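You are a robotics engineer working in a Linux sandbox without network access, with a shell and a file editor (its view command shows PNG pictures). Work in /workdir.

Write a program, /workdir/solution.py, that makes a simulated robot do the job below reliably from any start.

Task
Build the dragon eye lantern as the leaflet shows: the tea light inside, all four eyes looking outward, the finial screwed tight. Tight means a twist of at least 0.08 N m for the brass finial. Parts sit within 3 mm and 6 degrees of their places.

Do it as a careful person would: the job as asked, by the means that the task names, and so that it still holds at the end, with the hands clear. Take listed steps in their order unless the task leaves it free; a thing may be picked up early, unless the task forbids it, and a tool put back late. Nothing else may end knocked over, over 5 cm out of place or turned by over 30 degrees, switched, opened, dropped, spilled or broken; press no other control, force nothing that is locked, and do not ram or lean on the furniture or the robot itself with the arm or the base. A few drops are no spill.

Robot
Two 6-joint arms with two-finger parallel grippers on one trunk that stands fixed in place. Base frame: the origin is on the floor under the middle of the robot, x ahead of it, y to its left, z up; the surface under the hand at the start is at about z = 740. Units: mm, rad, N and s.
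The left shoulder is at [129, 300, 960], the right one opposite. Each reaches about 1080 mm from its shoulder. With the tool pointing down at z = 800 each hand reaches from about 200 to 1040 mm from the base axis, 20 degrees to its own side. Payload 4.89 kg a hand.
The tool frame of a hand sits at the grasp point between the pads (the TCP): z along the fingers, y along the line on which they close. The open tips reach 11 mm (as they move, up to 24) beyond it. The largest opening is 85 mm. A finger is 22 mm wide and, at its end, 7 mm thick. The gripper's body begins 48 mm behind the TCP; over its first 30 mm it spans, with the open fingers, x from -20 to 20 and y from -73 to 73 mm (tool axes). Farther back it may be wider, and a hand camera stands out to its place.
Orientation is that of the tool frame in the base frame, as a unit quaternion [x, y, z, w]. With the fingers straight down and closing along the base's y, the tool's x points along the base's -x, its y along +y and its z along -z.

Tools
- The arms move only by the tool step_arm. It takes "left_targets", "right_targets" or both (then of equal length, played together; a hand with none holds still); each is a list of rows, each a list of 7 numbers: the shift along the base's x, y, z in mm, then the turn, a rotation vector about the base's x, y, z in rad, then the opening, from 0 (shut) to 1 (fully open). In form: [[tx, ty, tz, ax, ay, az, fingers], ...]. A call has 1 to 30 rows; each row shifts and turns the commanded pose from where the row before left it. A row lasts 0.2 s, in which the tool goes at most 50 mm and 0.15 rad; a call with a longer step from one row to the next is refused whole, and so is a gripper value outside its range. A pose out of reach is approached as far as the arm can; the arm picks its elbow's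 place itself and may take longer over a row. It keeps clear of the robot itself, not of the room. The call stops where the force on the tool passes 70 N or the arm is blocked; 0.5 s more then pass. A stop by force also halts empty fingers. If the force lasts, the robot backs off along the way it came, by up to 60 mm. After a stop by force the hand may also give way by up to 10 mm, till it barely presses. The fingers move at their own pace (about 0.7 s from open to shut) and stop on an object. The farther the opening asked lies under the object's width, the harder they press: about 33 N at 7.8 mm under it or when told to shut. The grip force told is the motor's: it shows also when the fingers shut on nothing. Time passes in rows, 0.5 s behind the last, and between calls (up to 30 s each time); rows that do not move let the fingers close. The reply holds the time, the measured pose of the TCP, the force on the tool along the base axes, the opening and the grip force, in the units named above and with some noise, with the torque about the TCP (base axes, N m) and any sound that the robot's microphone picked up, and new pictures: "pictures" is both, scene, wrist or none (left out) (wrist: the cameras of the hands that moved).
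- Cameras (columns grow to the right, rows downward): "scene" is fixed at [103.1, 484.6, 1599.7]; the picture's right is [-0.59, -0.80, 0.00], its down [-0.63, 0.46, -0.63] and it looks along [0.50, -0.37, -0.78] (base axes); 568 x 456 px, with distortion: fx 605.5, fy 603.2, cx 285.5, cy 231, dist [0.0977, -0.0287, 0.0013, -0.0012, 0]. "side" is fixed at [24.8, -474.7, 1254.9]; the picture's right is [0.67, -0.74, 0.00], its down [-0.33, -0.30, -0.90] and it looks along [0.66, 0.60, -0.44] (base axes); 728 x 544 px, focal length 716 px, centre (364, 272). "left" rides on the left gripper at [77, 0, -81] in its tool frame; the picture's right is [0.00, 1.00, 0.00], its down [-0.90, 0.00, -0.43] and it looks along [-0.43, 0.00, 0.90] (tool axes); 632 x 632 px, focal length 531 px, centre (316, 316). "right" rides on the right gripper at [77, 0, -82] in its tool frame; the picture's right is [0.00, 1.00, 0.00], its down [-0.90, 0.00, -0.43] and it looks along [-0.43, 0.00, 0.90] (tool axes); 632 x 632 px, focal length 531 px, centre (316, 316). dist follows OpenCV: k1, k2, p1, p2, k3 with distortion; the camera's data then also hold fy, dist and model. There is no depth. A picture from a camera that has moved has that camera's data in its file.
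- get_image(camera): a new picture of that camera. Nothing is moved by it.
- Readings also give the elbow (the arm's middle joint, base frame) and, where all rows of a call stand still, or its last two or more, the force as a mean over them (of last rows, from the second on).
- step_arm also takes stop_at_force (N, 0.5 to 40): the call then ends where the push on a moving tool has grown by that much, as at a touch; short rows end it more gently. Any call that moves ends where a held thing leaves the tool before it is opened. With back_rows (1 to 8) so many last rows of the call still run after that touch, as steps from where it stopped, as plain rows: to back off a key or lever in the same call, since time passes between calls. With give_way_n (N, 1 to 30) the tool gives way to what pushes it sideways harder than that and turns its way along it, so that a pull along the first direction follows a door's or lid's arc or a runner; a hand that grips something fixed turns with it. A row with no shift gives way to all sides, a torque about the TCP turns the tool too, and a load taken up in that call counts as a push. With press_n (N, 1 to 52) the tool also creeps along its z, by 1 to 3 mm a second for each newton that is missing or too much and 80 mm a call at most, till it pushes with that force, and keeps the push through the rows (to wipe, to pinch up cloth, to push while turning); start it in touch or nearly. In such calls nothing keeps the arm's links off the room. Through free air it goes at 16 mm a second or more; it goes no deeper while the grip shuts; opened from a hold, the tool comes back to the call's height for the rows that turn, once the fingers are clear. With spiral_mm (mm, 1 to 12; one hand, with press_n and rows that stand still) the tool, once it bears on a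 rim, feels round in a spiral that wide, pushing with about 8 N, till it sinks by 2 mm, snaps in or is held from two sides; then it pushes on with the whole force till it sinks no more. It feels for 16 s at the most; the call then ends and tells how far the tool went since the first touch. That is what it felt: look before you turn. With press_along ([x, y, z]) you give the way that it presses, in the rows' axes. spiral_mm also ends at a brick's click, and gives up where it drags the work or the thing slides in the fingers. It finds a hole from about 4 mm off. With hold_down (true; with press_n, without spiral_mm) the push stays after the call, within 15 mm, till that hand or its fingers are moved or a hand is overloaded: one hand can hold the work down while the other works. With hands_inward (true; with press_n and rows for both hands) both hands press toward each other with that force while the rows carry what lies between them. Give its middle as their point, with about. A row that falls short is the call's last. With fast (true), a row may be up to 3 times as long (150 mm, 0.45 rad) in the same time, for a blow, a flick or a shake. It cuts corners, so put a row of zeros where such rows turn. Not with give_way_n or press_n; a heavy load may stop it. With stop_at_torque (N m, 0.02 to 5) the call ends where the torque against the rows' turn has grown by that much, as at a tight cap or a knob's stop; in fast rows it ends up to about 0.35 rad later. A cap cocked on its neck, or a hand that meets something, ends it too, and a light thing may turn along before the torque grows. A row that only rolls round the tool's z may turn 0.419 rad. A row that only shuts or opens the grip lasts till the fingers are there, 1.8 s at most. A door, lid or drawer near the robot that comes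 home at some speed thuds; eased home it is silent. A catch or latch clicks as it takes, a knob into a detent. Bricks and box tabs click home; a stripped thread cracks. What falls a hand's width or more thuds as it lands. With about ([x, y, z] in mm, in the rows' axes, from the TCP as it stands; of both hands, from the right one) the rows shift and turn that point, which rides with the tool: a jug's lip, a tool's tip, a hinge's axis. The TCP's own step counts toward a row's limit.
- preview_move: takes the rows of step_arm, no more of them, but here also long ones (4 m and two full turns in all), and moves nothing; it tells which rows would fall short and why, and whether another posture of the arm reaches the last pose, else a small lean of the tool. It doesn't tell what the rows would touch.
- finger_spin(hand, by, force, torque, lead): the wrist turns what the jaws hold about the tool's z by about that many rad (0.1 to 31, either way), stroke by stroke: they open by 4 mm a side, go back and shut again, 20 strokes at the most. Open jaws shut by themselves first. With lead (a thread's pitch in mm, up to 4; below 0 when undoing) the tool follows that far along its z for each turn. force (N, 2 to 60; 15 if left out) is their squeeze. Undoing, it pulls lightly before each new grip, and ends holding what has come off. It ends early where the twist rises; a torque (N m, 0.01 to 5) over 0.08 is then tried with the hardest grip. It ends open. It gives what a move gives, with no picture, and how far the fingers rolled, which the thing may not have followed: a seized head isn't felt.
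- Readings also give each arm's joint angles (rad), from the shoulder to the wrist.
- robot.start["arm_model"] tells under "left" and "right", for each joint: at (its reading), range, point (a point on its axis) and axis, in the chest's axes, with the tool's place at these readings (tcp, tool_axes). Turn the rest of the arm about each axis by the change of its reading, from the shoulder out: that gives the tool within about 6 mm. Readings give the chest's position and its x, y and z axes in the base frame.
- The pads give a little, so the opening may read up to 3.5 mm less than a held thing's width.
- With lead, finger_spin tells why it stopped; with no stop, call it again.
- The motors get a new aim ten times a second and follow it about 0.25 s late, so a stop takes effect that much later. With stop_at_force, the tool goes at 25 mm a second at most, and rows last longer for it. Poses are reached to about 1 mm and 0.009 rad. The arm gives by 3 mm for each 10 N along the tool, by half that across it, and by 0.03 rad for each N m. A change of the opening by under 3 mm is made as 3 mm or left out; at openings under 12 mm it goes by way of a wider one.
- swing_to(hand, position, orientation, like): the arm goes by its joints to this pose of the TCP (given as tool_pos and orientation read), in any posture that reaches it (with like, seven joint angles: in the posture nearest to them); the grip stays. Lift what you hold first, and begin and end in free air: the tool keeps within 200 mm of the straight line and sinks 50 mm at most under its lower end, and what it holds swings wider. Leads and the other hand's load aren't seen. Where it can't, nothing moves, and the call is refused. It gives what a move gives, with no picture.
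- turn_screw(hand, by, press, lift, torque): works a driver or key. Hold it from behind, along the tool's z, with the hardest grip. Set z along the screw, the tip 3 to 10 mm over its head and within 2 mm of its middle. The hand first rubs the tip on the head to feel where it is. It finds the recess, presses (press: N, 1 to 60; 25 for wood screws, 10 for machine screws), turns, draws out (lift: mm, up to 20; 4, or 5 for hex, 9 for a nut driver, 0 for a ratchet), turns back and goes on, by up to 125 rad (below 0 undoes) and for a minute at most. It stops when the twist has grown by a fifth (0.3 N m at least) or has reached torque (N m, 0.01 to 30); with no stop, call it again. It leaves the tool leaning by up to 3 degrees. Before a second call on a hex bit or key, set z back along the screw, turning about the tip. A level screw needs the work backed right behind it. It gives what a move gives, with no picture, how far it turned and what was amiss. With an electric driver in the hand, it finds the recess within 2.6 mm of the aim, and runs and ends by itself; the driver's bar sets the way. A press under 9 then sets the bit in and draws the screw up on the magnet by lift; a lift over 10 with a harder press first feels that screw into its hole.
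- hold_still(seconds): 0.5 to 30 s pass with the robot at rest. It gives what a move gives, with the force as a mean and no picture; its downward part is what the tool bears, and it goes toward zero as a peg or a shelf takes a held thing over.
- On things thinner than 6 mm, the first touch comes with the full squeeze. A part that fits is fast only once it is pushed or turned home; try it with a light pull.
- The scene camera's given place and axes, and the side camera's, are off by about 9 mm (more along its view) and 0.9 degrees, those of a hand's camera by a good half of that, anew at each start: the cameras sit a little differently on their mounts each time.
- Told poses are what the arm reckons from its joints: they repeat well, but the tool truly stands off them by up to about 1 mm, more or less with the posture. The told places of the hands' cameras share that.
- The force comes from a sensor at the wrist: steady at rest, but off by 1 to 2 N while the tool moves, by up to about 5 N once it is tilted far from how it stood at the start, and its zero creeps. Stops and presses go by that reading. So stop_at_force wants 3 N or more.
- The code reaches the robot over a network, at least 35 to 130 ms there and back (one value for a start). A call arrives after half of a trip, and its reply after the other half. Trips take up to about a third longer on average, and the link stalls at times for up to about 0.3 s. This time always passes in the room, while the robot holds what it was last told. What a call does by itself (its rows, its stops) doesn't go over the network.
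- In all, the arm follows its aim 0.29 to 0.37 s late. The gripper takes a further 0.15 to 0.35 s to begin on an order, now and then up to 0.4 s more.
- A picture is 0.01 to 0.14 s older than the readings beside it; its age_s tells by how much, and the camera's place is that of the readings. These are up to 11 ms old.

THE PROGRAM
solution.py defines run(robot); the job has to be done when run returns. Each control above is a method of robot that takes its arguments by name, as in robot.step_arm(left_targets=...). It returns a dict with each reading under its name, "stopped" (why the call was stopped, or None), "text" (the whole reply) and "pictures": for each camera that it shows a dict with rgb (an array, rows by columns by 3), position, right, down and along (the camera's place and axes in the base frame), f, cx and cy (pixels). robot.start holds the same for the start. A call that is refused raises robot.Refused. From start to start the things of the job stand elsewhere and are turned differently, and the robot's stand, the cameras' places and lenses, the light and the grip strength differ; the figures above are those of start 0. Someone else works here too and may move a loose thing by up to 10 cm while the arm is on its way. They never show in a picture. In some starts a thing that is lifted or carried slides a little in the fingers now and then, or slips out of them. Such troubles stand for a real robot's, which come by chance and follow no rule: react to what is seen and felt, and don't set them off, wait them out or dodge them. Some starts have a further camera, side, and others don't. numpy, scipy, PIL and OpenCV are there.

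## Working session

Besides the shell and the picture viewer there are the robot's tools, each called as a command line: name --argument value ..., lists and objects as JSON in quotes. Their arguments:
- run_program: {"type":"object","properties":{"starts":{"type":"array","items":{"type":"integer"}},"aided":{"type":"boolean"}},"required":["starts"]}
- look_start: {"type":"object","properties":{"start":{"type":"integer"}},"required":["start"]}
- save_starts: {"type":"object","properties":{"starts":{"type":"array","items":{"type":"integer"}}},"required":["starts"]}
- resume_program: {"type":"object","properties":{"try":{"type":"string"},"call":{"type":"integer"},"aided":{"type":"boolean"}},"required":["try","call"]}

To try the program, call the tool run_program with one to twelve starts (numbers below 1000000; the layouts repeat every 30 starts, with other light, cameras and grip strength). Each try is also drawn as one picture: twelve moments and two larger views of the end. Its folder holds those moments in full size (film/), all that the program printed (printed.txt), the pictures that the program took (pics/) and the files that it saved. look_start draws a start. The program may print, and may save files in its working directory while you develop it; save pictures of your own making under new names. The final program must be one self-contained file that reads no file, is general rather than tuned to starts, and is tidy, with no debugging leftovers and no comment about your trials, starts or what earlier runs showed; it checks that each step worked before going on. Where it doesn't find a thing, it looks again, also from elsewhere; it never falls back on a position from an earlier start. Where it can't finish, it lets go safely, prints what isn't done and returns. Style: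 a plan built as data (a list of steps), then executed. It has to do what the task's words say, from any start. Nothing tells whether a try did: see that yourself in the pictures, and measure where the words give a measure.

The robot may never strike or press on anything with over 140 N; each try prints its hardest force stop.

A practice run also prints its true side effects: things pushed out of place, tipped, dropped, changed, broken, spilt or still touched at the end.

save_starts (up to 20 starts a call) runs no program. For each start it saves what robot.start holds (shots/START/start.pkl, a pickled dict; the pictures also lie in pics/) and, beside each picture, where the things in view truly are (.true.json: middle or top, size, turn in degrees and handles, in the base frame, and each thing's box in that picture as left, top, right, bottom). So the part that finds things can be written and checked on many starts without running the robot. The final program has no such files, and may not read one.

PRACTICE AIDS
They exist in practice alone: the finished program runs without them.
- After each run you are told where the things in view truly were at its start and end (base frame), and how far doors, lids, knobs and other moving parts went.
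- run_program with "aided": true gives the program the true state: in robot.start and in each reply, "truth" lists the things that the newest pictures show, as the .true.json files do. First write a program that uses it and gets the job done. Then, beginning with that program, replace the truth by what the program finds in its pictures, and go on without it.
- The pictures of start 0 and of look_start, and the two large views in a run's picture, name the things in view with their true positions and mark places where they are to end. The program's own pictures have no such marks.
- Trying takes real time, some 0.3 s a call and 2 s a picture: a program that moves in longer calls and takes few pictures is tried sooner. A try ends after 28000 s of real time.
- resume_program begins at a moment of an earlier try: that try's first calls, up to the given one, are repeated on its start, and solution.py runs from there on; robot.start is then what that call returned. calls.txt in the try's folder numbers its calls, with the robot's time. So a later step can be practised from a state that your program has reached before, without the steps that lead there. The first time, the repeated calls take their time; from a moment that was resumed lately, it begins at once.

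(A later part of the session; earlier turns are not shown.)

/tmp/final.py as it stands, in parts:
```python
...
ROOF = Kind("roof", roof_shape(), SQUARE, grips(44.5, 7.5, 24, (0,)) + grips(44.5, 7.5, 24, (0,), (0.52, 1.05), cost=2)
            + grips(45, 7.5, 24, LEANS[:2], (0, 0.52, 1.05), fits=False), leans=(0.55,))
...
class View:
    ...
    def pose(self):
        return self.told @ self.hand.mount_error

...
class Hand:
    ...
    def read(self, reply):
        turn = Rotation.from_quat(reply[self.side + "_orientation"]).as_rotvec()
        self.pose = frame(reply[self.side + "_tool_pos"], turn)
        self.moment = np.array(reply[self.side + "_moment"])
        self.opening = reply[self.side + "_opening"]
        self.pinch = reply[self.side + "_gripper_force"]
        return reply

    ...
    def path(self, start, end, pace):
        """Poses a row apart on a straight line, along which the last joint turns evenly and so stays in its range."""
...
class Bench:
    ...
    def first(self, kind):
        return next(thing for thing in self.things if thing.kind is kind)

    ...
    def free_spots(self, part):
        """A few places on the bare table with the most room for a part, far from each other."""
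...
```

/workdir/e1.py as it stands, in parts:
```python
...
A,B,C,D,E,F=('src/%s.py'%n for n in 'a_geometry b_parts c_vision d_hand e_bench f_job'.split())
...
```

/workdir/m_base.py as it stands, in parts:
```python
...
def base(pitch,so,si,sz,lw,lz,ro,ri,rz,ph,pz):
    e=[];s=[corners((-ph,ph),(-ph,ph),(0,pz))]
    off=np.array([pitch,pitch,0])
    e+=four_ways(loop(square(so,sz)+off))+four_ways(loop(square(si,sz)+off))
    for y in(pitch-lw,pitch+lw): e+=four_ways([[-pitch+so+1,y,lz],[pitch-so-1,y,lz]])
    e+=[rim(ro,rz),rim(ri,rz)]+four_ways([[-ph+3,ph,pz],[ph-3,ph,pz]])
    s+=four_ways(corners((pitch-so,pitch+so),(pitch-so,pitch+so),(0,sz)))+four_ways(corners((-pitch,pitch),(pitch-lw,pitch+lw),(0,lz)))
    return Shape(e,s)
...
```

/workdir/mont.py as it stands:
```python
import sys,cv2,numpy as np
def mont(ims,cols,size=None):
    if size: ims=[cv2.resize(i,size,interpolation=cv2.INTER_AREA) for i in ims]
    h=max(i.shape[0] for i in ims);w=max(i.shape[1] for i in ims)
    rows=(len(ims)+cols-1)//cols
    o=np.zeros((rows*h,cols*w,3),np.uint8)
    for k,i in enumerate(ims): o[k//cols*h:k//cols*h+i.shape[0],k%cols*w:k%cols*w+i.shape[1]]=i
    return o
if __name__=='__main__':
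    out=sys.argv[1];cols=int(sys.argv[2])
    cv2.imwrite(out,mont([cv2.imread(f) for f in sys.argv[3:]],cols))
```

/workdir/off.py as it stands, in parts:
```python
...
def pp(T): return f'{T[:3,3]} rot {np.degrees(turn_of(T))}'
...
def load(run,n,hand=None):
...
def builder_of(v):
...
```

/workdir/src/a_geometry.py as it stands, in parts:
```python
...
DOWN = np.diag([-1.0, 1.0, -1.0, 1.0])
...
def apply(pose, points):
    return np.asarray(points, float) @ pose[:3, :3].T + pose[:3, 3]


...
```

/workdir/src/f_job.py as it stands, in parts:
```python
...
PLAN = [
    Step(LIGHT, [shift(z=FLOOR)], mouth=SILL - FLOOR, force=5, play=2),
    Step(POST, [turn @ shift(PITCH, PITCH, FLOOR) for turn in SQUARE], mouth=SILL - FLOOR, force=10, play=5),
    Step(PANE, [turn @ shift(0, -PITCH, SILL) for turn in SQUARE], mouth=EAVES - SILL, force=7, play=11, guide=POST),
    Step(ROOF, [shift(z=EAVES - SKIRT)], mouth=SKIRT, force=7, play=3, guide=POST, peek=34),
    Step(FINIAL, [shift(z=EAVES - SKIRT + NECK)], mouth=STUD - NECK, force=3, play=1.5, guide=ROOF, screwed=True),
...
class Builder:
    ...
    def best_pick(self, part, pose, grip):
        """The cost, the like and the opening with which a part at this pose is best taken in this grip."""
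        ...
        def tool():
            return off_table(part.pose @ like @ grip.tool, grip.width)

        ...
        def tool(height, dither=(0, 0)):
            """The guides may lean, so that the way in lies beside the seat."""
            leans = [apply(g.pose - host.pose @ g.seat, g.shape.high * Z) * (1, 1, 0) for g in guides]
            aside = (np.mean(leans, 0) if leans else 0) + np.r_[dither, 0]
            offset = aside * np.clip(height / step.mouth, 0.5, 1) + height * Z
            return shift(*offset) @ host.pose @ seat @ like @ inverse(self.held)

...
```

```bash
cd /workdir && cat src/c_vision.py src/d_hand.py
```

```text
# ---------------------------------------------------------------- pictures

# Each colour is one or more boxes of brightness (log), saturation and hue, with the table top taken for mid grey.
COLOURS = [
    (BARE, (-0.5, 0.45), (0, 0.06), (-4, 4)),
    (BARE, (-0.8, -0.1), (0, 0.17), (-4, 4)),
    (DARK, (-9, -0.55), (0, 0.6), (-4, 4)),
    (DARK, (-9, -1.2), (0, 0.9), (0.3, 1.6)),
    (BROWN, (-9, -0.3), (0.25, 1.0), (0.52, 1.4)),
    (BROWN, (-9, -0.2), (0.12, 0.3), (0.85, 1.5)),
    (BROWN, (-9, -1.4), (0, 0.7), (-4, 4)),
    (WOOD, (-1.1, 0.4), (0.24, 0.9), (0.3, 0.9)),
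    (GREEN, (-9, 0.1), (0.25, 9), (-1.6, 0.12)),
    (GOLD, (-1.7, 0.5), (0.6, 1.3), (0.12, 0.5)),
    (WHITE, (0.2, 9), (0.025, 0.25), (0, 2)),
    (WHITE, (-0.55, 0.2), (0.05, 0.28), (0.2, 1.2)),
]


def camera_pose(picture):
    pose = np.eye(4)
    pose[:3, :3] = Rotation.from_matrix(np.stack([picture[k] for k in ("right", "down", "along")], 1)).as_matrix()
    pose[:3, 3] = picture["position"]
    return pose


class View:
    """A picture of a hand's camera, with the place it was taken from."""

    def __init__(self, hand, picture):
        self.hand = hand
        self.image = np.asarray(picture["rgb"], np.float32)
        self.size = np.array(self.image.shape[1::-1])
        self.focal = picture["f"]
        self.centre = np.array([picture["cx"], picture["cy"]]) - 0.5
        self.told = camera_pose(picture)
        self.tool = self.told @ inverse(hand.mount)
        self.fingers = hand_shape(round(hand.opening), fingers_only=True)

    @property
    def pose(self):
        return self.told @ self.hand.mount_error

    def project(self, points, pose=None):
        local = apply(inverse(self.pose if pose is None else pose), points)
        return local[..., :2] / np.maximum(local[..., 2:], 1.0) * self.focal + self.centre

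    def nearest(self, pixels):
        """The columns and the rows of the nearest whole pixels."""
        return pixels.round().astype(int).clip(0, self.size - 1).T

    def shows(self, points, things):
        """Which points lie in the picture, hidden neither by the fingers nor by the things."""
        pixels, eye = self.project(points), self.pose[:3, 3]
        seen = ((pixels > 4) & (pixels < self.size - 5)).all(1)
        for shape, pose, margin in [(self.fingers, self.tool, 1.0)] + things:
            local = inverse(pose)
            seen[seen] = ~shape.hides(apply(local, points[seen]), apply(local, eye), margin)
        return seen

    def table_grey(self):
        """The commonest tint where the table top should be."""
        points = grid(range(360, 800, 8), range(-600, 620, 8), (TABLE,))
        pixels = self.project(points[self.shows(points, [])]).astype(int)
        rgb = cv2.blur(self.image, (3, 3))[pixels[:, 1], pixels[:, 0]]
        rgb = rgb[(np.ptp(rgb, axis=1) < 0.3 * rgb.mean(1)) & (rgb.mean(1) > 50)]
        for _ in range(3):
            miss = np.linalg.norm(unit(rgb) - np.median(unit(rgb), 0), axis=1)
            rgb = rgb[miss <= np.percentile(miss, 70)]
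        return rgb.mean(0)

    def colours(self):
        """For each colour, the pixels that have it."""
        rgb = cv2.GaussianBlur(self.image, (0, 0), 0.8) / self.hand.grey
        level = rgb.mean(2) + 0.08
        red, yellow = (rgb[..., 0] - rgb[..., 1]) / level, (rgb[..., 1] - rgb[..., 2]) / level
        traits = np.dstack([np.log(level), np.hypot(red, yellow), np.arctan2(red, yellow)]).astype(np.float32)
        maps = np.zeros((WHITE + 1, *level.shape), bool)
        for colour, *box in COLOURS:
            maps[colour] |= cv2.inRange(traits, *np.transpose(box)) > 0
        return maps

    def open_pixels(self, things):
        """The pixels that show neither the fingers nor one of the things."""
        mask = np.zeros(self.image.shape[:2], np.uint8)
        for shape, pose in [(self.fingers, self.tool)] + [(t.shape, t.pose) for t in things]:
            for _, points in shape.solids:
                pixels = self.project(apply(pose, points)).clip(-3e4, 3e4).round().astype(np.int32)
                cv2.fillConvexPoly(mask, cv2.convexHull(pixels), 1)
        return cv2.dilate(mask, np.ones((7, 7), np.uint8)) == 0

    def votes(self, shape, others):
        """How each pixel speaks for (1) or against (-1) a swatch of each colour, on the shape or beside it."""
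        votes = 2 * self.colours.astype(np.int8) - 1
        votes[BARE] = np.where(self.colours[shape.palette].any(0), -1, 0)
        return np.pad(votes * self.open_pixels(others), ((0, 0), (1, 1), (1, 1)))

    def poll(self, votes, shape, pose, offsets, count=240):
        """How well the colours fit the shape at each offset from a pose: 1 at best, 0 where it is out of sight."""
        points, colours, weights = shape.swatches(apply(inverse(pose), self.pose[:3, 3]), count)
        pixels = np.clip(self.project(apply(pose, points) + offsets[:, None]) + 1.5, 0, self.size + 1).astype(int)
        return votes[colours, pixels[..., 1], pixels[..., 0]] @ weights

    def colour_matches(self, shape, pose, others):
        """For each visible swatch on the shape, whether the picture has its colour."""
        points, colours, _ = shape.swatches(apply(inverse(pose), self.pose[:3, 3]), 240)
        points = apply(pose, points)
        seen = (colours != BARE) & self.shows(points, [(t.shape, t.pose, 0.4) for t in others])
        x, y = self.nearest(self.project(points[seen]))
        return self.colours[colours[seen], y, x]

    def flanks_agree(self, shape, pose, points, normals):
        """For points on a shape's edges, whether its colours show on just those sides where the shape is."""
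        pixels = np.concatenate([self.project(apply(pose, points)) + side * normals for side in (2.5, -2.5)])
        camera = inverse(pose) @ self.pose
        far = apply(camera, 2000 * np.c_[(pixels - self.centre) / self.focal, np.ones(len(pixels))])
        x, y = self.nearest(pixels)
        agree = self.colours[:, y, x][shape.palette].any(0) == (shape.cast(camera[:3, 3], far).min(1) < 1)
        return agree.reshape(2, -1).all(0)

    def foot_offset(self, pose, others):
        """How far along its x the foot of a pane that is seen edge-on lies from this pose, by where the green ends."""
        x, y, _ = apply(inverse(pose), self.pose[:3, 3])
        corner, offsets = np.array([np.sign(x) * 37.3, 0, 3]), np.sign(x) * np.arange(-22, 22, 0.25)
        if abs(y) > 25 or not self.shows(apply(pose, [corner]), [(t.shape, t.pose, 0.4) for t in others]):
            return 0.0
        column, row = self.nearest(self.project(apply(pose, corner + offsets[:, None] * X)))
        return offsets[np.argmax(np.cumsum(2 * self.colours[GREEN, row, column] - 1))]

    def eye_votes(self, pose):
        """By how many its golden points outnumber the others, of the ring round the eye of a pane at this pose."""
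        points = apply(pose, np.r_[eye_ring(26, 15, 4.5), eye_ring(26, 15, 5.5)])
        plate = Shape(PANE.shape.solids[:1])
        x, y = self.nearest(self.project(points[self.shows(points, [(plate, pose, 0.3)])]))
        return 2 * self.colours[GOLD, y, x].sum() - len(x)

    def edge_samples(self, shape, pose, others):
        """Points along the visible edges (in the shape's frame), their pixels and the edges' normals there."""
        edges = shape.edges_from(apply(inverse(pose), self.pose[:3, 3]))
        ends = self.project(apply(pose, edges))
        counts = np.minimum(np.linalg.norm(ends[:, 1] - ends[:, 0], axis=1) / 4 + 0.6, 120).astype(int)
        which = np.repeat(np.arange(len(edges)), counts)
        share = (np.arange(len(which)) - np.repeat(np.cumsum(counts) - counts, counts) + 0.5) / counts[which]
        points = edges[which, 0] + share[:, None] * (edges[which, 1] - edges[which, 0])
        seen = self.shows(apply(pose, points), [(shape, pose, -0.12)] + [(t.shape, t.pose, 0.4) for t in others])
        along = unit(ends[which, 1] - ends[which, 0])[seen]
        return points[seen], self.project(apply(pose, points[seen])), along @ [[0, 1], [-1, 0]]

    def find_edges(self, pixels, normals, reach):
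        """The offset of the likeliest edge along each normal, and its contrast."""
        across = np.arange(-reach - 1.5, reach + 1.6, 0.5)
        along = np.linspace(-2.4, 2.4, 5)[:, None] * (normals @ [[0, 1], [-1, 0]])[:, None, None]
        probes = (pixels[:, None] + across[:, None] * normals[:, None])[:, :, None] + along
        probes = probes.reshape(len(pixels), -1, 2).astype(np.float32)
        profile = cv2.remap(self.image, probes, None, cv2.INTER_LINEAR, borderMode=cv2.BORDER_REPLICATE)
        profile = profile.reshape(len(pixels), len(across), 5, 3).mean(2)
        step = np.linalg.norm(profile[:, 3:] - profile[:, :-3], axis=2)
        at = ((across[3:] + across[:-3]) / 2)[1:-1]
        before, middle, after = step[:, :-2], step[:, 1:-1], step[:, 2:]
        merit = np.where((middle >= before) & (middle > after), np.sqrt(middle) * np.exp(-(at / reach) ** 2), 0)
        best = np.arange(len(pixels)), merit.argmax(1)
        bend = np.minimum(before[best] - 2 * middle[best] + after[best], -1e-6)
        offset = at[best[1]] + 0.5 * np.clip(0.5 * (before[best] - after[best]) / bend, -0.5, 0.5)
        return offset, np.where(merit[best] > 0, middle[best], 0)


def search(views, shape, rests, places, others, tumbled=False):
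    """Scores and poses, best first, at which the views' colours suit a shape in one of these rests near a place.

    A tumbled thing may also lean or lie on something.
    """
    votes = [view.votes(shape, others) for view in views]

    def settle(pose, offsets, count):
        score = np.zeros(len(offsets))
        for view, vote in zip(views, votes):
            local = apply(inverse(view.pose), apply(pose, shape.middle))
            if np.abs(local[:2]).max() < local[2] * view.size[0] / 2 / view.focal + shape.radius + offsets.max():
                score += view.poll(vote, shape, pose, offsets, count)
        return score.max(), shift(*offsets[score.argmax()]) @ pose

    def best(found, count):
        return sorted(found, key=lambda scored: -scored[0])[:count]

    steps, few = np.linspace(-46, 46, 15), (0, -1, 1, -2, 2)
    found = best([settle(shift(*place) @ rest, grid(steps, steps, (0,)), 80) for place in places for rest in rests], 10)
    near = grid(few, few, few if tumbled else (0,)) * (2 + shape.radius / 30)
    turns = np.array([0 * Z, Z, -Z] + [X, -X, Y, -Y] * tumbled) * 0.12
    for size in (1, 1, 0.5, 0.5, 0.25, 0.12):
        found = [best([settle(turned_at(pose, shape.middle, frame(turn=size * turn)), size * near, 240)
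                       for turn in turns], 1)[0] for _, pose in found]
    return best(found, 10)


@dataclass
class Fit:
    """A fitted pose, with the shares of its visible edges and colours that the pictures bear out.

    In telling, each bit of edge counts by how much it pins the pose down; in flanks, only if the colours beside it
    are right as well.
    """
    pose: np.ndarray
    samples: int = 0
    edges: float = 0.0
    telling: float = 0.0
    flanks: float = 0.0
    colours: float = 0.0

    @property
    def seen(self):
        return self.samples >= 25

    @property
    def good(self):
        return self.seen and self.edges > 0.42 and self.colours > 0.2 and self.edges + 0.7 * self.colours > 0.83

    @property
    def support(self):
        return min(self.edges, self.telling)

    @property
    def merit(self):
        return self.seen * (self.edges + self.telling + 2 * self.flanks + self.colours) / 2

    def or_better(self, other):
        return other if other.merit > self.merit + 0.06 else self


NEAR, WIDE, FAR = (3, 2, 2, 1.5), (9, 6, 4, 3, 2, 1.5), (24, 20, 16, 12, 8, 6, 4, 3, 2, 1.5, 1.5)


def fit_edges(views, shape, pose, slack, others=(), reaches=WIDE, pivot=None, first=0.0, calibrate=False):
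    """Moves a shape till its edges lie on those in the pictures, which are sought within a shrinking reach (pixels).

    slack holds how far it may be off (three shifts, three turns) in the axes of the pose pivot, and first is the
    first guess in units of it. With calibrate, the place of the camera on its hand is corrected as well.
    """
    pivot = pose if pivot is None else pivot
    hand, start_error = views[0].hand, views[0].hand.mount_error
    slack = np.r_[slack, [4, 4, 8, 0.01, 0.01, 0.01] if calibrate else np.zeros(6)]
    free = np.flatnonzero(slack)
    within = inverse(pivot) @ pose

    def unpack(state):
        change = np.zeros(12)
        change[free] = state * slack[free]
        return pivot @ frame(change[:3], change[3:6]) @ within, start_error @ frame(change[6:9], change[9:])

    def misses(state, found):
        placed, error = unpack(state)
        return np.concatenate([
            (view.project(apply(placed, points), view.told @ error if calibrate else None) * normals).sum(1) - line
            for view, points, normals, line, _ in found])

    state = np.zeros(len(free)) + first
    for reach in reaches:
        found = []
        for view in views:
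            points, pixels, normals = view.edge_samples(shape, unpack(state)[0], others)
            if len(points):
                offset, contrast = view.find_edges(pixels, normals, reach)
                found.append((view, points, normals, (pixels * normals).sum(1) + offset, contrast))
        if not found:
            hand.mount_error = start_error
            return Fit(pose)
        contrast = np.concatenate([f[4] for f in found])
        miss = misses(state, found)
        slope = np.stack([(misses(state + 1e-3 * d, found) - miss) * 1e3 for d in np.eye(len(free))], 1)
        change = np.zeros(len(free))
        for _ in range(8):
            weight = np.minimum(contrast / 25, 1) / (1 + ((miss + slope @ change) / (0.3 * reach)) ** 2) ** 2 / 4
            change = -np.linalg.solve(slope.T @ (slope * weight[:, None]) + np.eye(len(free)),
                                      slope.T @ (weight * miss) + state)
        state = state + change
        hand.mount_error = unpack(state)[1]
    pose = unpack(state)[0]
    borne_out = (np.abs(misses(state, found)) < 0.8) * np.clip(contrast / 12, 0, 1)
    flanks = np.concatenate([view.flanks_agree(shape, pose, points, normals) for view, points, normals, _, _ in found])
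    leverage = (slope @ inverse(slope.T @ slope + np.eye(len(free))) * slope).sum(1)
    colours = np.concatenate([view.colour_matches(shape, pose, others) for view in views])
    telling, flanked = np.average([borne_out, borne_out * flanks * np.minimum(contrast / 35, 1)], 1, leverage)
    return Fit(pose, len(contrast), borne_out.mean(), telling, flanked, colours.sum() / max(len(colours), 1))


def best_fit(views, shape, starts, slack, others, pivot=None, wide=WIDE, enough=0.75):
    """Fits from one guess after another till the pictures are borne out well; a later fit has to be clearly better."""
    axes = np.eye(np.count_nonzero(slack))
    guesses = [(pose, reaches, 0.0) for pose in starts for reaches in (NEAR, wide)]
    guesses += [(starts[0], WIDE[2:], size * axis) for size in (0.7, -0.7, 1.5, -1.5) for axis in axes]
    best = Fit(starts[0])
    for pose, reaches, first in guesses:
        best = best.or_better(fit_edges(views, shape, pose, slack, others, reaches, pivot, first))
        if best.support > enough or not best.seen:
            break
    return best


# ---------------------------------------------------------------- hands

STILL = np.zeros(6)


def pointing_down(position, yaw, lean=0.0):
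    """The tool's pose with its camera behind it, seen in the direction yaw."""
    return shift(*position) @ spin(yaw) @ DOWN @ pitch(lean)


class Trouble(Exception):
    """Something did not go as planned."""


class Hand:
    """One arm with its gripper and its camera."""

    WRIST_TO_TCP, WRIST_LINK, WRIST_OFFSET, FOREARM_OFFSET = 242.0, 100.0, 134.0, 127.0
    FOLD, SPAN, ROLL = 172.0, 805.0, 2.85

    def __init__(self, robot, side):
        self.robot, self.side, self.sign = robot, side, 1 if side == "left" else -1
        self.read(robot.start)
        self.grip = FULL_OPENING
        self.aim, self.settled = self.pose.copy(), 1
        model, chest = robot.start["arm_model"][side], np.transpose(robot.start["chest axes"])
        self.shoulder = robot.start["chest position"] + chest @ model["point"][0]
        tool = frame(self.pose[:3, 3], Rotation.from_matrix(chest @ np.transpose(model["tool_axes"])).as_rotvec())
        self.mount = inverse(tool) @ camera_pose(robot.start["pictures"][side])
        self.mount_error = np.eye(4)
        self.grey = View(self, robot.start["pictures"][side]).table_grey()

    def call(self, control, **arguments):
        try:
            return getattr(self.robot, control)(**arguments)
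        except self.robot.Refused as refusal:
            raise Trouble(f"{control} was refused: {refusal}") from refusal

    def read(self, reply):
        turn = Rotation.from_quat(reply[self.side + "_orientation"]).as_rotvec()
        self.pose = frame(reply[self.side + "_tool_pos"], turn)
        self.moment = np.array(reply[self.side + "_moment"])
        self.opening = reply[self.side + "_opening"]
        self.pinch = reply[self.side + "_gripper_force"]
        return reply

    def wrist(self, position, direction):
        """The tool's pose with the last joint at zero, the places of the wrist's joints, and the arm plane's normal."""
        centre = position - self.WRIST_TO_TCP * direction
        x, y, _ = centre - self.shoulder
        heading = np.arctan2(y, x) + self.sign * np.arcsin(min(self.WRIST_OFFSET / np.hypot(x, y), 1))
        across = np.array([-np.sin(heading), np.cos(heading), 0])
        link = unit(np.cross(direction, across))
        knuckle = centre - self.WRIST_LINK * link
        pose = shift(*position)
        pose[:3, :3] = np.stack([-link, np.cross(link, direction), direction], 1)
        return pose, np.array([centre, knuckle, knuckle + self.sign * self.FOREARM_OFFSET * across]), across

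    def roll(self, tool):
        return yaw_of(inverse(self.wrist(tool[:3, 3], tool[:3, 2])[0]) @ tool)

    def reaches(self, tool):
        _, joints, across = self.wrist(tool[:3, 3], tool[:3, 2])
        arm = joints[1] - self.shoulder + self.sign * self.WRIST_OFFSET * across
        return (self.FOLD < np.linalg.norm(arm) < self.SPAN and np.cross(arm, across)[2] > 120
                and joints[:, 0].min() > 170 and abs(across @ tool[:3, 2]) < 0.9 and abs(self.roll(tool)) < self.ROLL)

    def path(self, start, end, pace):
        """Poses a row apart on a straight line, along which the last joint turns evenly and so stays in its range."""
        ends = [np.r_[pose[:3, 3], pose[:3, 2], self.roll(pose)] for pose in (start, end)]
        count = int(np.linalg.norm(end[:3, 3] - start[:3, 3]) / pace) + 1
        while True:
            poses = [self.wrist(row[:3], unit(row[3:6]))[0] @ spin(row[6]) for row in np.linspace(*ends, count + 1)]
            turn = max(np.linalg.norm(step_between(a, b)[3:]) for a, b in zip(poses, poses[1:]))
            if turn < 0.145:
                return poses
            count = int(count * turn / 0.14) + 1

    def play(self, steps, **options):
        """Plays rows of shifts and turns; tells why they were stopped, if so."""
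        for first in range(0, len(steps), 30):
            rows = [[*map(float, step), self.grip / FULL_OPENING] for step in steps[first:first + 30]]
            reply = self.read(self.call("step_arm", **{self.side + "_targets": rows}, **options))
            stopped = "a pose is out of reach" if "out of reach" in reply["text"] else reply["stopped"]
            if stopped:
                self.aim, self.settled = self.pose.copy(), 0
                return stopped
        self.aim = functools.reduce(nudged, steps, self.aim)
        return None

    def steps_through(self, legs):
        """The rows for a way given as poses, each with the pace at which to go there."""
        starts = [self.aim] + [end for end, _ in legs]
        paths = [self.path(start, end, pace) for start, (end, pace) in zip(starts, legs)]
        return [step_between(a, b) for poses in paths for a, b in zip(poses, poses[1:])]

    def move(self, *targets, pace=40.0):
        """Moves through free air. The commanded pose is not told, so it is averaged from where the tool settles."""
        stopped = self.play(self.steps_through([(target, pace) for target in targets]) + [STILL])
        if not stopped:
            self.settled += 1
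            self.aim = nudged(self.aim, step_between(self.aim, self.pose) / min(self.settled, 5))
        return stopped

    def home_in(self, target, point):
        """Comes down the last few millimetres to a pose, steering a point that rides with the tool by the readings."""
        stopped = self.move(shift(z=4.5) @ target, pace=3)
        for gain in 1.0, 0.6, 0.5:
            miss = apply(target, point) - apply(self.pose, point)
            stopped = stopped or self.play([np.r_[gain * miss[:2], -1.5, 0, 0, 0], STILL])
        return stopped

    def feel(self, legs, force):
        """Moves till the tool meets something."""
        return self.play(self.steps_through(legs), stop_at_force=force)

    def set_grip(self, width):
        self.grip = float(np.clip(width, 0, FULL_OPENING))
        self.play([STILL, STILL])

    def twist(self, angle):
        """Turns clockwise about the vertical; tells the torque against that, as a mean of a few readings."""
        torques = []
        for step in np.r_[0, 0, 0, -angle * Z], STILL, STILL, STILL, STILL:
            self.play([step])
            torques.append(self.moment[2])
        return np.mean(torques[1:])

    def spin_on(self, angle, torque):
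        """Turns a screw down, stroke by stroke; tells why that ended early, if so."""
        reply = self.read(self.call("finger_spin", hand=self.side, by=angle, force=15, torque=torque, lead=THREAD))
        self.aim, self.settled, self.grip = self.pose.copy(), 0, self.opening
        return reply["stopped"]

    def look(self):
        return View(self, self.call("get_image", camera=self.side)["pictures"][self.side])

    def aimed_at(self, point, yaw, distance, lean=0.0):
        """The tool's pose that puts a point in the middle of the picture."""
        pose = pointing_down((0, 0, 0), yaw, lean)
        return shift(*(point - apply(pose @ self.mount, (0, 0, distance)))) @ pose
```

```bash
cd /workdir && cat dev_hooks.py off.py lg.sh rep.sh att.py; ls runs/038_start73 | head -50; cat runs/038_start73/printed.txt | tail -30
```

```text
# ---- development hooks
import pickle,time as _time,traceback
np.set_printoptions(precision=2,suppress=True,linewidth=200)
_n=[0];_calls=[0];_B=[None];_log=open('log.txt','w')
def wrap(angle, period=2 * np.pi):
    return (angle + period / 2) % period - period / 2


def log(*a): print(*a,file=_log,flush=True)
def pp(T): return f'{T[:3,3]} rot {np.degrees(turn_of(T))}'
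def _state(b):
    th=b.bench.things
    return dict(things=[(t.kind.name,t.pose.copy(),th.index(t.host) if t.host else None,t.seat,t.lost) for t in th],load=th.index(b.load) if b.load else None,held=b.held,width=b.width,err=b.hand.mount_error,grey=b.hand.grey,mount=b.hand.mount,aim=b.hand.aim,grip=b.hand.grip,clutter=b.bench.clutter.copy(),calls=_calls[0],wall=b.bench.wall)
_read=Hand.read
def _dev_read(s,reply):
    s.reply=reply;s.force=np.array(reply[s.side+'_wrist_force']);return _read(s,reply)
Hand.read=_dev_read
class _Robot:
    def __init__(s,r): s._r=r;s.start=r.start;s.Refused=r.Refused
    def __getattr__(s,k):
        def f(**a):
            _calls[0]+=1;return getattr(s._r,k)(**a)
        return f
def _dev_look(self):
    rep=self.robot.get_image(camera=self.side);pic=rep['pictures'][self.side]
    v=View(self,pic);d=dict(pic);d['png']=cv2.imencode('.png',np.asarray(d.pop('rgb')))[1]
    d.update(w=self.opening,side=self.side,mount=self.mount,err=self.mount_error,grey=self.grey,truth=rep.get('truth'),state=_state(_B[0]))
    v.n=_n[0];pickle.dump(d,open(f'v_{_n[0]:03d}_.pkl','wb'));_n[0]+=1
    log(f'  look {v.n} call {_calls[0]} t={self.reply.get("time")} at {pp(v.tool@DOWN)}')
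    return v
Hand.look=_dev_look
def _wrap(cls,name,before=None,after=None):
    f=getattr(cls,name)
    def g(s,*a,**k):
        x=before(s,*a,**k) if before else None
        r=f(s,*a,**k)
        if after: after(s,r,x,*a,**k)
        return r
    setattr(cls,name,g)
def _fs(f): return f'n{f.samples} e{f.edges:.2f} t{f.telling:.2f} c{f.colours:.2f}'+('' if f.good else ' BAD' if f.seen else ' unseen')
_last=[None];_bf=best_fit
def best_fit(*a,**k):
    _last[0]=_bf(*a,**k);return _last[0]
def _d(a,b):
    s=step_between(a,b);return f'{s[:3]} {np.degrees(s[3:])}'
def st(h,tag=''):
    r=h.reply
    log(f"  {tag} call {_calls[0]} t={r.get('time')} p={h.pose[:3,3]} F={h.force} M={h.moment} w={h.opening} gf={r.get(h.side+'_gripper_force')} stop={r['stopped'] and r['stopped'].split('; the comm')[0].replace('stopped in ','').replace('(left hand)','').replace('the force on the tool changed by as much as was asked','touch')}",[l for l in r['text'].split('\n') if not l.startswith(('left','right','chest','time','stopped','stops'))])
_wrap(Bench,'fit',lambda s,t,v:t.host.pose@t.seat if t.host else t.pose.copy(),lambda s,r,x,t,v:log(f'    fit {t.kind.name} {_fs(r)} {_d(x,r.pose)}'))
_wrap(Bench,'candidates',None,lambda s,r,x,t,*a,**k:log(f'    candidates {t.kind.name}',[f'{c:.2f} {p[:3,3].round()} {np.degrees(lean_of(p)):.0f}' for c,p in r[:4]]))
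_wrap(Bench,'spot',None,lambda s,r,x,t,*a,**k:log(f'    spot {t.kind.name} {r} {_fs(_last[0]) if _last[0] else None} {pp(t.pose)}'))
_wrap(Builder,'sight_load',lambda s,v:v.tool@s.held,lambda s,r,x,v:log(f'    load {_fs(_last[0])} {_d(x,s.load.pose)} held {pp(s.held@DOWN)}'))
_wrap(Hand,'feel',lambda s,legs,f:legs[-1][0][2,3],lambda s,r,x,legs,f:st(s,f'feel {f}N to {x:.1f}') if r or legs[0][1]<4 else None)
_wrap(Hand,'set_grip',None,lambda s,r,x,w:st(s,f'grip {w}'))
_wrap(Hand,'move',None,lambda s,r,x,*t,**k:st(s,f'MOVE off {_d(t[-1],s.pose)}') if r or np.abs(step_between(t[-1],s.pose)[:3]).max()>2 else None)
_wrap(Builder,'pick',lambda s,p,g:log(f'PICK {p.kind.name} {pp(p.pose)} grip {pp(g.tool@DOWN)}'))
_wrap(Builder,'put',lambda s,*a:log('PUT'))
_wrap(Hand,'spin_on',None,lambda s,r,x,*a:st(s,'spin'))
_wrap(Hand,'twist',None,lambda s,r,x,a:print(f' tw {r:.3f}@{np.degrees(yaw_of(s.pose@DOWN)):.1f}',end='',file=_log))
_wrap(Bench,'spot_seated',None,lambda s,r,x,t,*a:log(f'    seated {t.kind.name} {r} {t.host and t.host.kind.name}'))
_wrap(Builder,'set_down',lambda s,*a:log('SET DOWN'))
_wrap(Builder,'find',lambda s,t:log('FIND',t.kind.name))
_wrap(Builder,'get_bearings',None,lambda s,r,x:log('mount',pp(s.hand.mount_error),'wall',s.bench.wall))
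_wrap(Hand,'home_in',None,lambda s,r,x,t,p:log(f'    home {apply(s.pose,p)-apply(t,p)} {_d(t,s.pose)}'))
def _mark(s,*a):
    log(f'== call {_calls[0]} t={s.hand.reply.get("time")} cpu={_time.process_time():.0f}');pickle.dump(_state(s),open(f's_{_calls[0]:04d}.pkl','wb'))
_wrap(Builder,'advance',_mark)
Trouble.__init__=lambda s,m:(Exception.__init__(s,m),log('TROUBLE',m,_fs(_last[0]) if _last[0] else ''))[0]
def restore(robot,path):
    S=pickle.load(open(path,'rb'));b=Builder.__new__(Builder);b.robot=_Robot(robot);_B[0]=b;_calls[0]=S['calls']
    h=b.hand=Hand.__new__(Hand);h.robot,h.side,h.sign=b.robot,'left',1;h.pose=S['aim'];h.reply={};h.shoulder=np.array([60.,420,960])
    h.mount,h.mount_error,h.grey,h.aim,h.grip,h.settled=S['mount'],S['err'],S['grey'],S['aim'],S['grip'],3
    b.oriented=True;b.twist=None;b.bench=Bench();K={k.name:k for k in globals().values() if isinstance(k,Kind)}
    th=b.bench.things=[Thing(K[n],p,None,seat) for n,p,_,seat,_ in S['things']]
    for t,(n,p,host,seat,lost) in zip(th,S['things']):
        t.host=None if host is None else th[host];t.lost=lost
        for step in PLAN+RETURNS:
            for s in step.seats:
                if seat is not None and t.kind is step.part and np.allclose(s,seat): t.seat=s
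    b.bench.clutter=S['clutter'];b.bench.wall=S.get('wall',665);b.base=[t for t in th if t.kind is BASE][0];b.leaflet=th[0]
    b.load=None if S['load'] is None else th[S['load']];b.held,b.width=S['held'],S['width']
    h.play([STILL]);return b
def run(robot):
    robot=_Robot(robot);Hand(robot,'right').move(PARKED);b=_B[0]=Builder(robot)
    try: b.build()
    except Exception: print(traceback.format_exc()[-200:]);log(traceback.format_exc())
    judge(robot)
def judge(robot):
    T=[]
    for cam in ('scene','side','left'):
        try: T+=robot.get_image(camera=cam).get('truth') or []
        except robot.Refused: pass
    T={(t['name'],*t['centre']):t for t in T}.values();B=[t for t in T if t['name']=='lantern base']
    if not B: return
    B=frame([*B[0]['centre'][:2],740],[0,0,np.radians(B[0]['yaw'])]);out=[]
    for name,k in (('electric tea light',0),('grooved post',1),('eye pane',2),('lantern roof',3),('brass finial',4)):
        for t in T:
            if t['name']==name:
                P=frame(t['centre'],[0,0,np.radians(t['yaw'])]);mid=PLAN[k].part.shape.middle
                d,a=min((np.linalg.norm(apply(B@s,mid)-P[:3,3]),np.degrees(wrap(yaw_of(inverse(B@s)@P),[1e-6,QUARTER,2*np.pi,QUARTER,1e-6][k]))) for s in PLAN[k].seats)
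                out.append(f"{name[-5:].strip()} {d:.1f}/{a:.0f}/{t['tilt']}")
    log('JUDGE',', '.join(out),f'cpu={_time.process_time():.0f}')
# dev-only: load the sources and saved views offline
import pickle,glob,sys,time
for f in sorted(glob.glob('/workdir/src/[a-z]_*.py')): exec(open(f).read())
from mont import mont
np.set_printoptions(precision=2,suppress=True,linewidth=200)
def pp(T): return f'{T[:3,3]} rot {np.degrees(turn_of(T))}'
class FakeHand: pass
def load(run,n,hand=None):
    f=glob.glob(f'/workdir/runs/{run:03d}_*/v_{n:03d}_*')[0] if isinstance(run,int) else glob.glob(f'{run}/v_{n:03d}_*')[0]
    d=pickle.load(open(f,'rb'))
    if 'png' in d: d['rgb']=cv2.imdecode(d['png'],1)
    h=hand
    if h is None: h=FakeHand();h.mount=d['mount'];h.mount_error=d['err']
    if not hasattr(h,'grey'):
        if 'grey' in d: h.grey=d['grey']
        else:
            h.opening=85;h.grey=View(h,pickle.load(open('/workdir/shots/%s/start.pkl'%f.split('start')[1].split('/')[0],'rb'))['pictures']['left']).table_grey()
    h.opening=d['w'];v=View(h,d);v.d=d;v.name=f.split('/')[-1];return v
def overlay(v,items,k=2,crop=None,others=()):
    im=cv2.resize((255*(v.image[...,::-1]/255)**.7).astype(np.uint8),None,fx=k,fy=k,interpolation=cv2.INTER_CUBIC)
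    for sh,T in items:
        pts,px,n=v.edge_samples(sh,T,others)
        if not len(pts): continue
        off,c=v.find_edges(px,n,1.5)
        for a,o,cc in zip(px,off,c): cv2.circle(im,tuple(np.round(((a+.5)*k-.5)*8).astype(int)),8,(0,255,0) if abs(o)<.8 and cc>6 else (0,0,255),-1,cv2.LINE_AA,3)
    cv2.putText(im,v.name,(5,15),0,0.5,(0,0,255),1)
    return im if crop is None else im[crop[1]*k:crop[3]*k,crop[0]*k:crop[2]*k]
NAMES={'lantern base':BASE,'electric tea light':LIGHT,'grooved post':POST,'eye pane':PANE,'lantern roof':ROOF,'brass finial':FINIAL,'post holder':POST_HOLDER,'pane holder':PANE_HOLDER,'leaflet':LEAFLET}
def true_pose(t):
    p=frame([*t['centre'][:2],t['foot_top_z'][0]],[0,0,np.radians(t['yaw'])])
    return p@shift(y=-93) if t['name']=='leaflet' else p
def survey(run,calibrated=True):
    h=FakeHand();v=load(run,11);h.mount=v.hand.mount;h.mount_error=v.hand.mount_error if calibrated else np.eye(4)
    vs=[load(run,n,h) for n in range(12)];T={}
    for v in vs:
        for t in v.d['truth']:
            if t['name'] in NAMES: T[t['name'],round(t['centre'][0]/5)]=Thing(NAMES[t['name']],true_pose(t))
    return vs,list(T.values())
RUNS=sorted(glob.glob('/workdir/runs/009_*')+glob.glob('/workdir/runs/010_*'))
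def classmap(v):
    pal=np.array([[128,128,128],[40,40,40],[20,60,120],[90,170,230],[0,200,0],[0,220,255],[255,255,255]]);c=v.colours
    n=c.sum(0);im=np.tensordot(c.astype(float),pal,(0,0))/np.maximum(n,1)[...,None];im[n==0]=(255,0,255);return im.astype(np.uint8)
KINDS={k.name:k for k in list(globals().values()) if isinstance(k,Kind)}
def things_of(v):
    S=v.d['state'];th=[Thing(KINDS[n],p,None,seat) for n,p,_,seat,_ in S['things']]
    for t,(n,p,host,seat,lost) in zip(th,S['things']): t.host=None if host is None else th[host];t.lost=lost
    if S['load'] is not None: th[S['load']].pose=v.tool@S['held']
    return th
def show(run,ns,out='v/a.png',cols=2,k=1,crop=None):
    ims=[]
    for n in ns:
        v=load(run,n);th=[t for t in things_of(v) if not t.lost]
        im=cv2.resize((255*(v.image[...,::-1]/255)**.7).astype(np.uint8),None,fx=k,fy=k,interpolation=cv2.INTER_CUBIC)
        for t in th:
            pts,px,nr=v.edge_samples(t.shape,t.pose,[o for o in th if o is not t])
            if not len(pts): continue
            off,c=v.find_edges(px,nr,1.5)
            for a,o,cc in zip(px,off,c): cv2.circle(im,tuple(np.round(((a+.5)*k-.5)*8).astype(int)),5,(0,255,0) if abs(o)<.8 and cc>6 else (0,0,255),-1,cv2.LINE_AA,3)
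        if crop is not None: im=im[crop[1]*k:crop[3]*k,crop[0]*k:crop[2]*k].copy()
        cv2.putText(im,v.name,(5,15),0,0.5,(0,0,255),1);ims.append(im)
    cv2.imwrite(out,mont(ims,cols))
def builder_of(v):
    S=v.d['state'];b=Builder.__new__(Builder);b.bench=Bench();b.bench.things=th=things_of(v);b.bench.clutter=S['clutter'].copy();b.bench.wall=S.get('wall',665)
    h=b.hand=Hand.__new__(Hand);h.side,h.sign,h.shoulder='left',1,np.array([60.,420,960]);h.mount,h.mount_error,h.grey,h.aim,h.grip=S['mount'],S['err'],S['grey'],S['aim'],S['grip']
    for t in th:
        for step in PLAN+RETURNS:
            for s in step.seats:
                if t.seat is not None and t.kind is step.part and np.allclose(s,t.seat): t.seat=s
    b.load=None if S['load'] is None else th[S['load']];b.held,b.width=S['held'],S['width'];b.base=[t for t in th if t.kind is BASE][0]
    return b
#!/bin/bash
# lg.sh run_dir from_call to_call : compact log
awk -v a=$2 -v b=$3 '{if (match($0,/call [0-9]+/)) c=substr($0,RSTART+5,RLENGTH-5)+0; if (c>=a && c<=b) print}' /workdir/runs/$1/log.txt | grep -v unseen | sed 's/ t=[0-9.]*//; s/ \[\]$//; s/  */ /g; s/\[ /[/g; s/ \]/]/g; s/<run_path>.Trouble: //' | cut -c1-${4:-170}
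#!/bin/bash
for d in /workdir/runs/$1_*; do echo "== $(basename $d) $(grep -c 'feel .*touch' $d/log.txt) touches, $(grep -c PUT $d/log.txt) puts"; grep -E "TROUBLE|JUDGE|Error|DROP" $d/log.txt | sed 's/<run_path>.Trouble: //; s/stopped in //; s/(left hand)//; s/; the commanded pose is now the measured one//' | cut -c1-200 | uniq -c | head -${2:-6}; done
import glob,re,sys
for d in sorted(glob.glob('runs/%s_*'%sys.argv[1])):
    out=[];kind=None
    for l in open(d+'/log.txt'):
        if l.startswith('PICK'): kind=l.split()[1]
        if l.startswith('PUT'): out.append([kind,0])
        if l.strip().startswith('home'): out[-1][1]+=1
    print(d[5:],' '.join(f'{k[:2]}{n}' for k,n in out))
calls.txt
film
film.png
log.txt
pics
printed.txt
s_0023.pkl
s_0035.pkl
s_0050.pkl
s_0059.pkl
s_0074.pkl
s_0083.pkl
s_0098.pkl
s_0107.pkl
s_0122.pkl
s_0131.pkl
s_0146.pkl
s_0155.pkl
s_0170.pkl
s_0179.pkl
s_0194.pkl
s_0203.pkl
s_0218.pkl
s_0227.pkl
s_0242.pkl
s_0243.pkl
s_0244.pkl
s_0245.pkl
s_0246.pkl
s_0247.pkl
s_0248.pkl
s_0249.pkl
solution.py
v_000_.pkl
v_001_.pkl
v_002_.pkl
v_003_.pkl
v_004_.pkl
v_005_.pkl
v_006_.pkl
v_007_.pkl
v_008_.pkl
v_009_.pkl
v_010_.pkl
v_011_.pkl
v_012_.pkl
v_013_.pkl
v_014_.pkl
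v_015_.pkl
v_016_.pkl
Trouble: the roof cannot be taken where it lies.
Trouble: the roof cannot be taken where it lies.
Trouble: the roof cannot be taken where it lies.
Trouble: the roof cannot be taken where it lies.
Trouble: the roof cannot be taken where it lies.
Trouble: the roof cannot be taken where it lies.
Trouble: the roof cannot be taken where it lies.
Trouble: the roof cannot be taken where it lies.
Not done: roof, finial
```

```bash
cd /workdir && export OMP_NUM_THREADS=1 && ls runs/038_start73 | grep v_ | tail -1 && cat > tmp.py <<'E'
exec(open('off.py').read())
import os
n=max(int(os.path.basename(f)[2:5]) for f in glob.glob('runs/038_start73/v_*'))
v=load('runs/038_start73',n);b=builder_of(v);B=b.bench
for t in B.things:
    if not t.host: print(t.kind.name,pp(t.pose),t.lost)
roof=B.first(ROOF);goals=[b.base.pose@s for s in PLAN[3].seats]
print('wall',B.wall,'spots',B.free_spots(roof))
for g in ROOF.grips:
    print(pp(g.tool@DOWN),g.fits,b.best_pick(roof,roof.pose,g)[0])
im=np.zeros((60,104,3),np.uint8);c=B.clutter.reshape(60,104)
im[c==-1]=(200,200,200);im[c==1]=(0,0,255)
for t in B.things:
    for p in apply(t.pose,t.shape.wire):
        i,j=int((p[0]-350)/10+.5),int((p[1]+400)/10+.5)
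        if 0<=i<60 and 0<=j<104: im[i,j]=(255,0,0)
cv2.imwrite('v/a.png',cv2.resize(im[::-1,::-1],None,fx=7,fy=7,interpolation=cv2.INTER_NEAREST))
E
python tmp.py
```

```text
v_056_.pkl
leaflet [786.3  199.49 740.37] rot [ -0.    -0.   -94.46] False
base [595.62 117.95 740.04] rot [ 0.    0.   95.74] False
pane holder [635.48 337.85 739.75] rot [  -0.     -0.   -101.19] False
post holder [651.92 -33.43 740.1 ] rot [ 0.    0.   85.51] False
roof [ 808.86 -167.39  740.11] rot [ 0.    0.   -1.45] False
finial [711.03 196.73 740.06] rot [ 0.    0.   17.19] False
wall 604 spots [array([720., 470.,   0.])]
[ 0.   0.  61.2] rot [0. 0. 0.] True inf
[ 0.   0.  61.2] rot [ 0.    0.   29.79] True inf
[ 0.   0.  61.2] rot [ 0.    0.   60.16] True inf
[-9.96  0.   61.24] rot [  0.   -31.51   0.  ] False 2.34433836966959
[-8.64 -4.95 61.24] rot [  8.19 -30.79  29.03] False 2.36178596920964
[-4.95 -8.64 61.24] rot [ 16.53 -28.54  58.58] False 2.1989680093848625
[-5.33  0.   62.22] rot [  0.   -17.19   0.  ] False 2.3484376947501193
[-4.62 -2.65 62.22] rot [  4.47 -16.8   29.57] False 2.3654948491132934
[-2.65 -4.62 62.22] rot [  9.02 -15.58  59.69] False 2.199256723954642
[ 5.33  0.   62.22] rot [ 0.   17.19  0.  ] False 2.978655485942203
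[ 4.62  2.65 62.22] rot [-4.47 16.8  29.57] False 2.961598331579029
[ 2.65  4.62 62.22] rot [-9.02 15.58 59.69] False inf
[ 9.96  0.   61.24] rot [ 0.   31.51  0.  ] False 2.8460009843391108
[ 8.64  4.95 61.24] rot [-8.19 30.79 29.03] False 2.9653072114826826
[ 4.95  8.64 61.24] rot [-16.53  28.54  58.58] False inf
```

View /workdir/v/a.png

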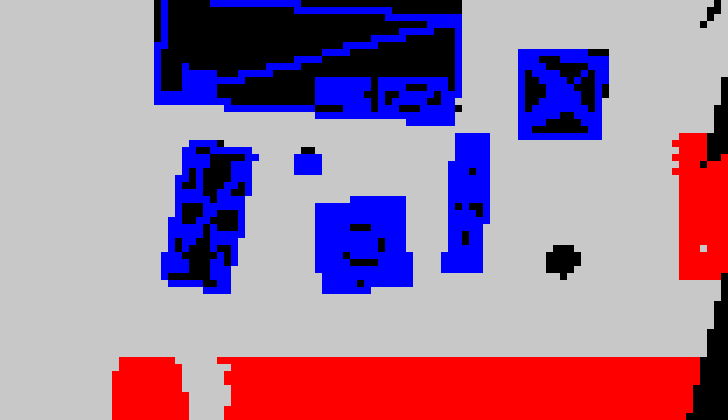

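```bash
cd /workdir && cat x_res.py build.sh ed.py; python att.py 038; python att.py 035; grep -n "PUT\|== call" runs/038_start66/log.txt | head -24
```

```text
def run(robot):
    b=restore(robot,'/workdir/runs/031_start37/s_0168.pkl')
    for _ in range(1):
        try: b.advance(b.open_steps()[0])
        except Trouble as t: print(t)
    judge(robot)
#!/bin/bash
cd /workdir && cat src/[a-z]_*.py dev_hooks.py "$@" > solution.py && python -c "import ast;ast.parse(open('solution.py').read())"
def sub(f,a,b,n=1):
    f='/workdir/'+f;s=open(f).read();assert s.count(a)>=1,(f,a);assert n==0 or s.count(a)==1,('many',a);open(f,'w').write(s.replace(a,b))
038_start66 te1 po4 po1 po1 po4 pa1 pa1 pa1 pa1 ro1 fi1
038_start67 te1 po1 po4 po1 po1 pa1 pa1 pa1 pa1 ro1 fi1
038_start68 te1 po1 po1 po1 po1 pa1 pa1 pa1 pa1 ro1 fi1
038_start69 te1 po1 po1 po1 po1 pa1 pa1 pa1 pa1 ro1 fi1
038_start70 te1 po1 po1 po1 po1 pa1 pa1 pa1 pa1 ro1 fi1
038_start71 te1 po1 po1 po1 po1 pa1 pa1 pa1 pa1 ro1 fi1
038_start72 te1 po1 po1 po1 po1 pa1 pa1 pa1 pa1 ro1 fi1
038_start73 te1 po1 po1 po1 po1 pa1 pa1 pa1 pa1
038_start74 te1 po1 po1 po1 po1 pa1 pa1 pa1 pa1 ro1 fi1
038_start75 te1 po1 po1 po1 po1 pa1 pa1 pa1 pa1 ro1 fi1
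038_start76 te3 po3 po2 po1 po1 pa1 pa1 pa1 pa1 ro1 fi1
038_start77 te1 po2 po1 po1 po2 pa1 pa1 pa1 pa1 ro1 fi1
035_start54 te1 po1 po1 po1 po1 pa1 pa1 pa1 pa1 ro1 fi1
035_start55 te1 po1 po2 po2 po1 pa1 pa1 pa1 pa1 ro1 fi1
035_start56 te1 po1 po1 po1 po1 pa1 pa1 pa1 pa1 ro1 fi1
035_start57 te1 po1 po2 po1 po1 pa1 pa1 pa1 pa1 ro1 fi1
035_start58 te1 po1 po1 po1 po1 pa1 pa1 pa1 pa1 ro1 fi1
035_start59 te1 po1 po1 po1 po1 pa1 pa1 pa1 pa1 ro1 fi1
035_start60 te2 po2 po1 po1 po1 pa1 pa1 pa1 pa1 ro1 fi1
035_start61 te1 po1 po1 po1 po1 pa1 pa1 pa1 pa1 ro1 fi1
035_start62 te1 po1 po1 po1 po1 pa1 pa1 pa1 pa1 ro1 fi1
035_start63 te1 po1 po1 po1 po1 pa1 pa1 pa1 pa1 ro1 fi1
035_start64 te1 po2 po1 po1 po1 pa1 pa1 pa1 pa1 ro1 fi1
035_start65 te1 po1 po1 po1 po1 pa1 pa1 pa1 pa1 ro1 fi1
41:== call 23 t=54.7 cpu=97
50:== call 35 t=104.6 cpu=99
51:PUT
65:== call 50 t=131.6 cpu=102
73:== call 59 t=145.4 cpu=103
74:PUT
118:== call 110 t=218.8 cpu=105
126:== call 119 t=232.4 cpu=106
127:PUT
141:== call 134 t=256.6 cpu=106
149:== call 143 t=270.2 cpu=106
150:PUT
164:== call 158 t=294.1 cpu=108
172:== call 167 t=307.6 cpu=109
173:PUT
217:== call 218 t=383.2 cpu=112
225:== call 227 t=398.6 cpu=114
226:PUT
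248:== call 242 t=422.7 cpu=116
256:== call 251 t=440.0 cpu=117
257:PUT
279:== call 266 t=464.4 cpu=118
287:== call 275 t=478.9 cpu=119
288:PUT
```

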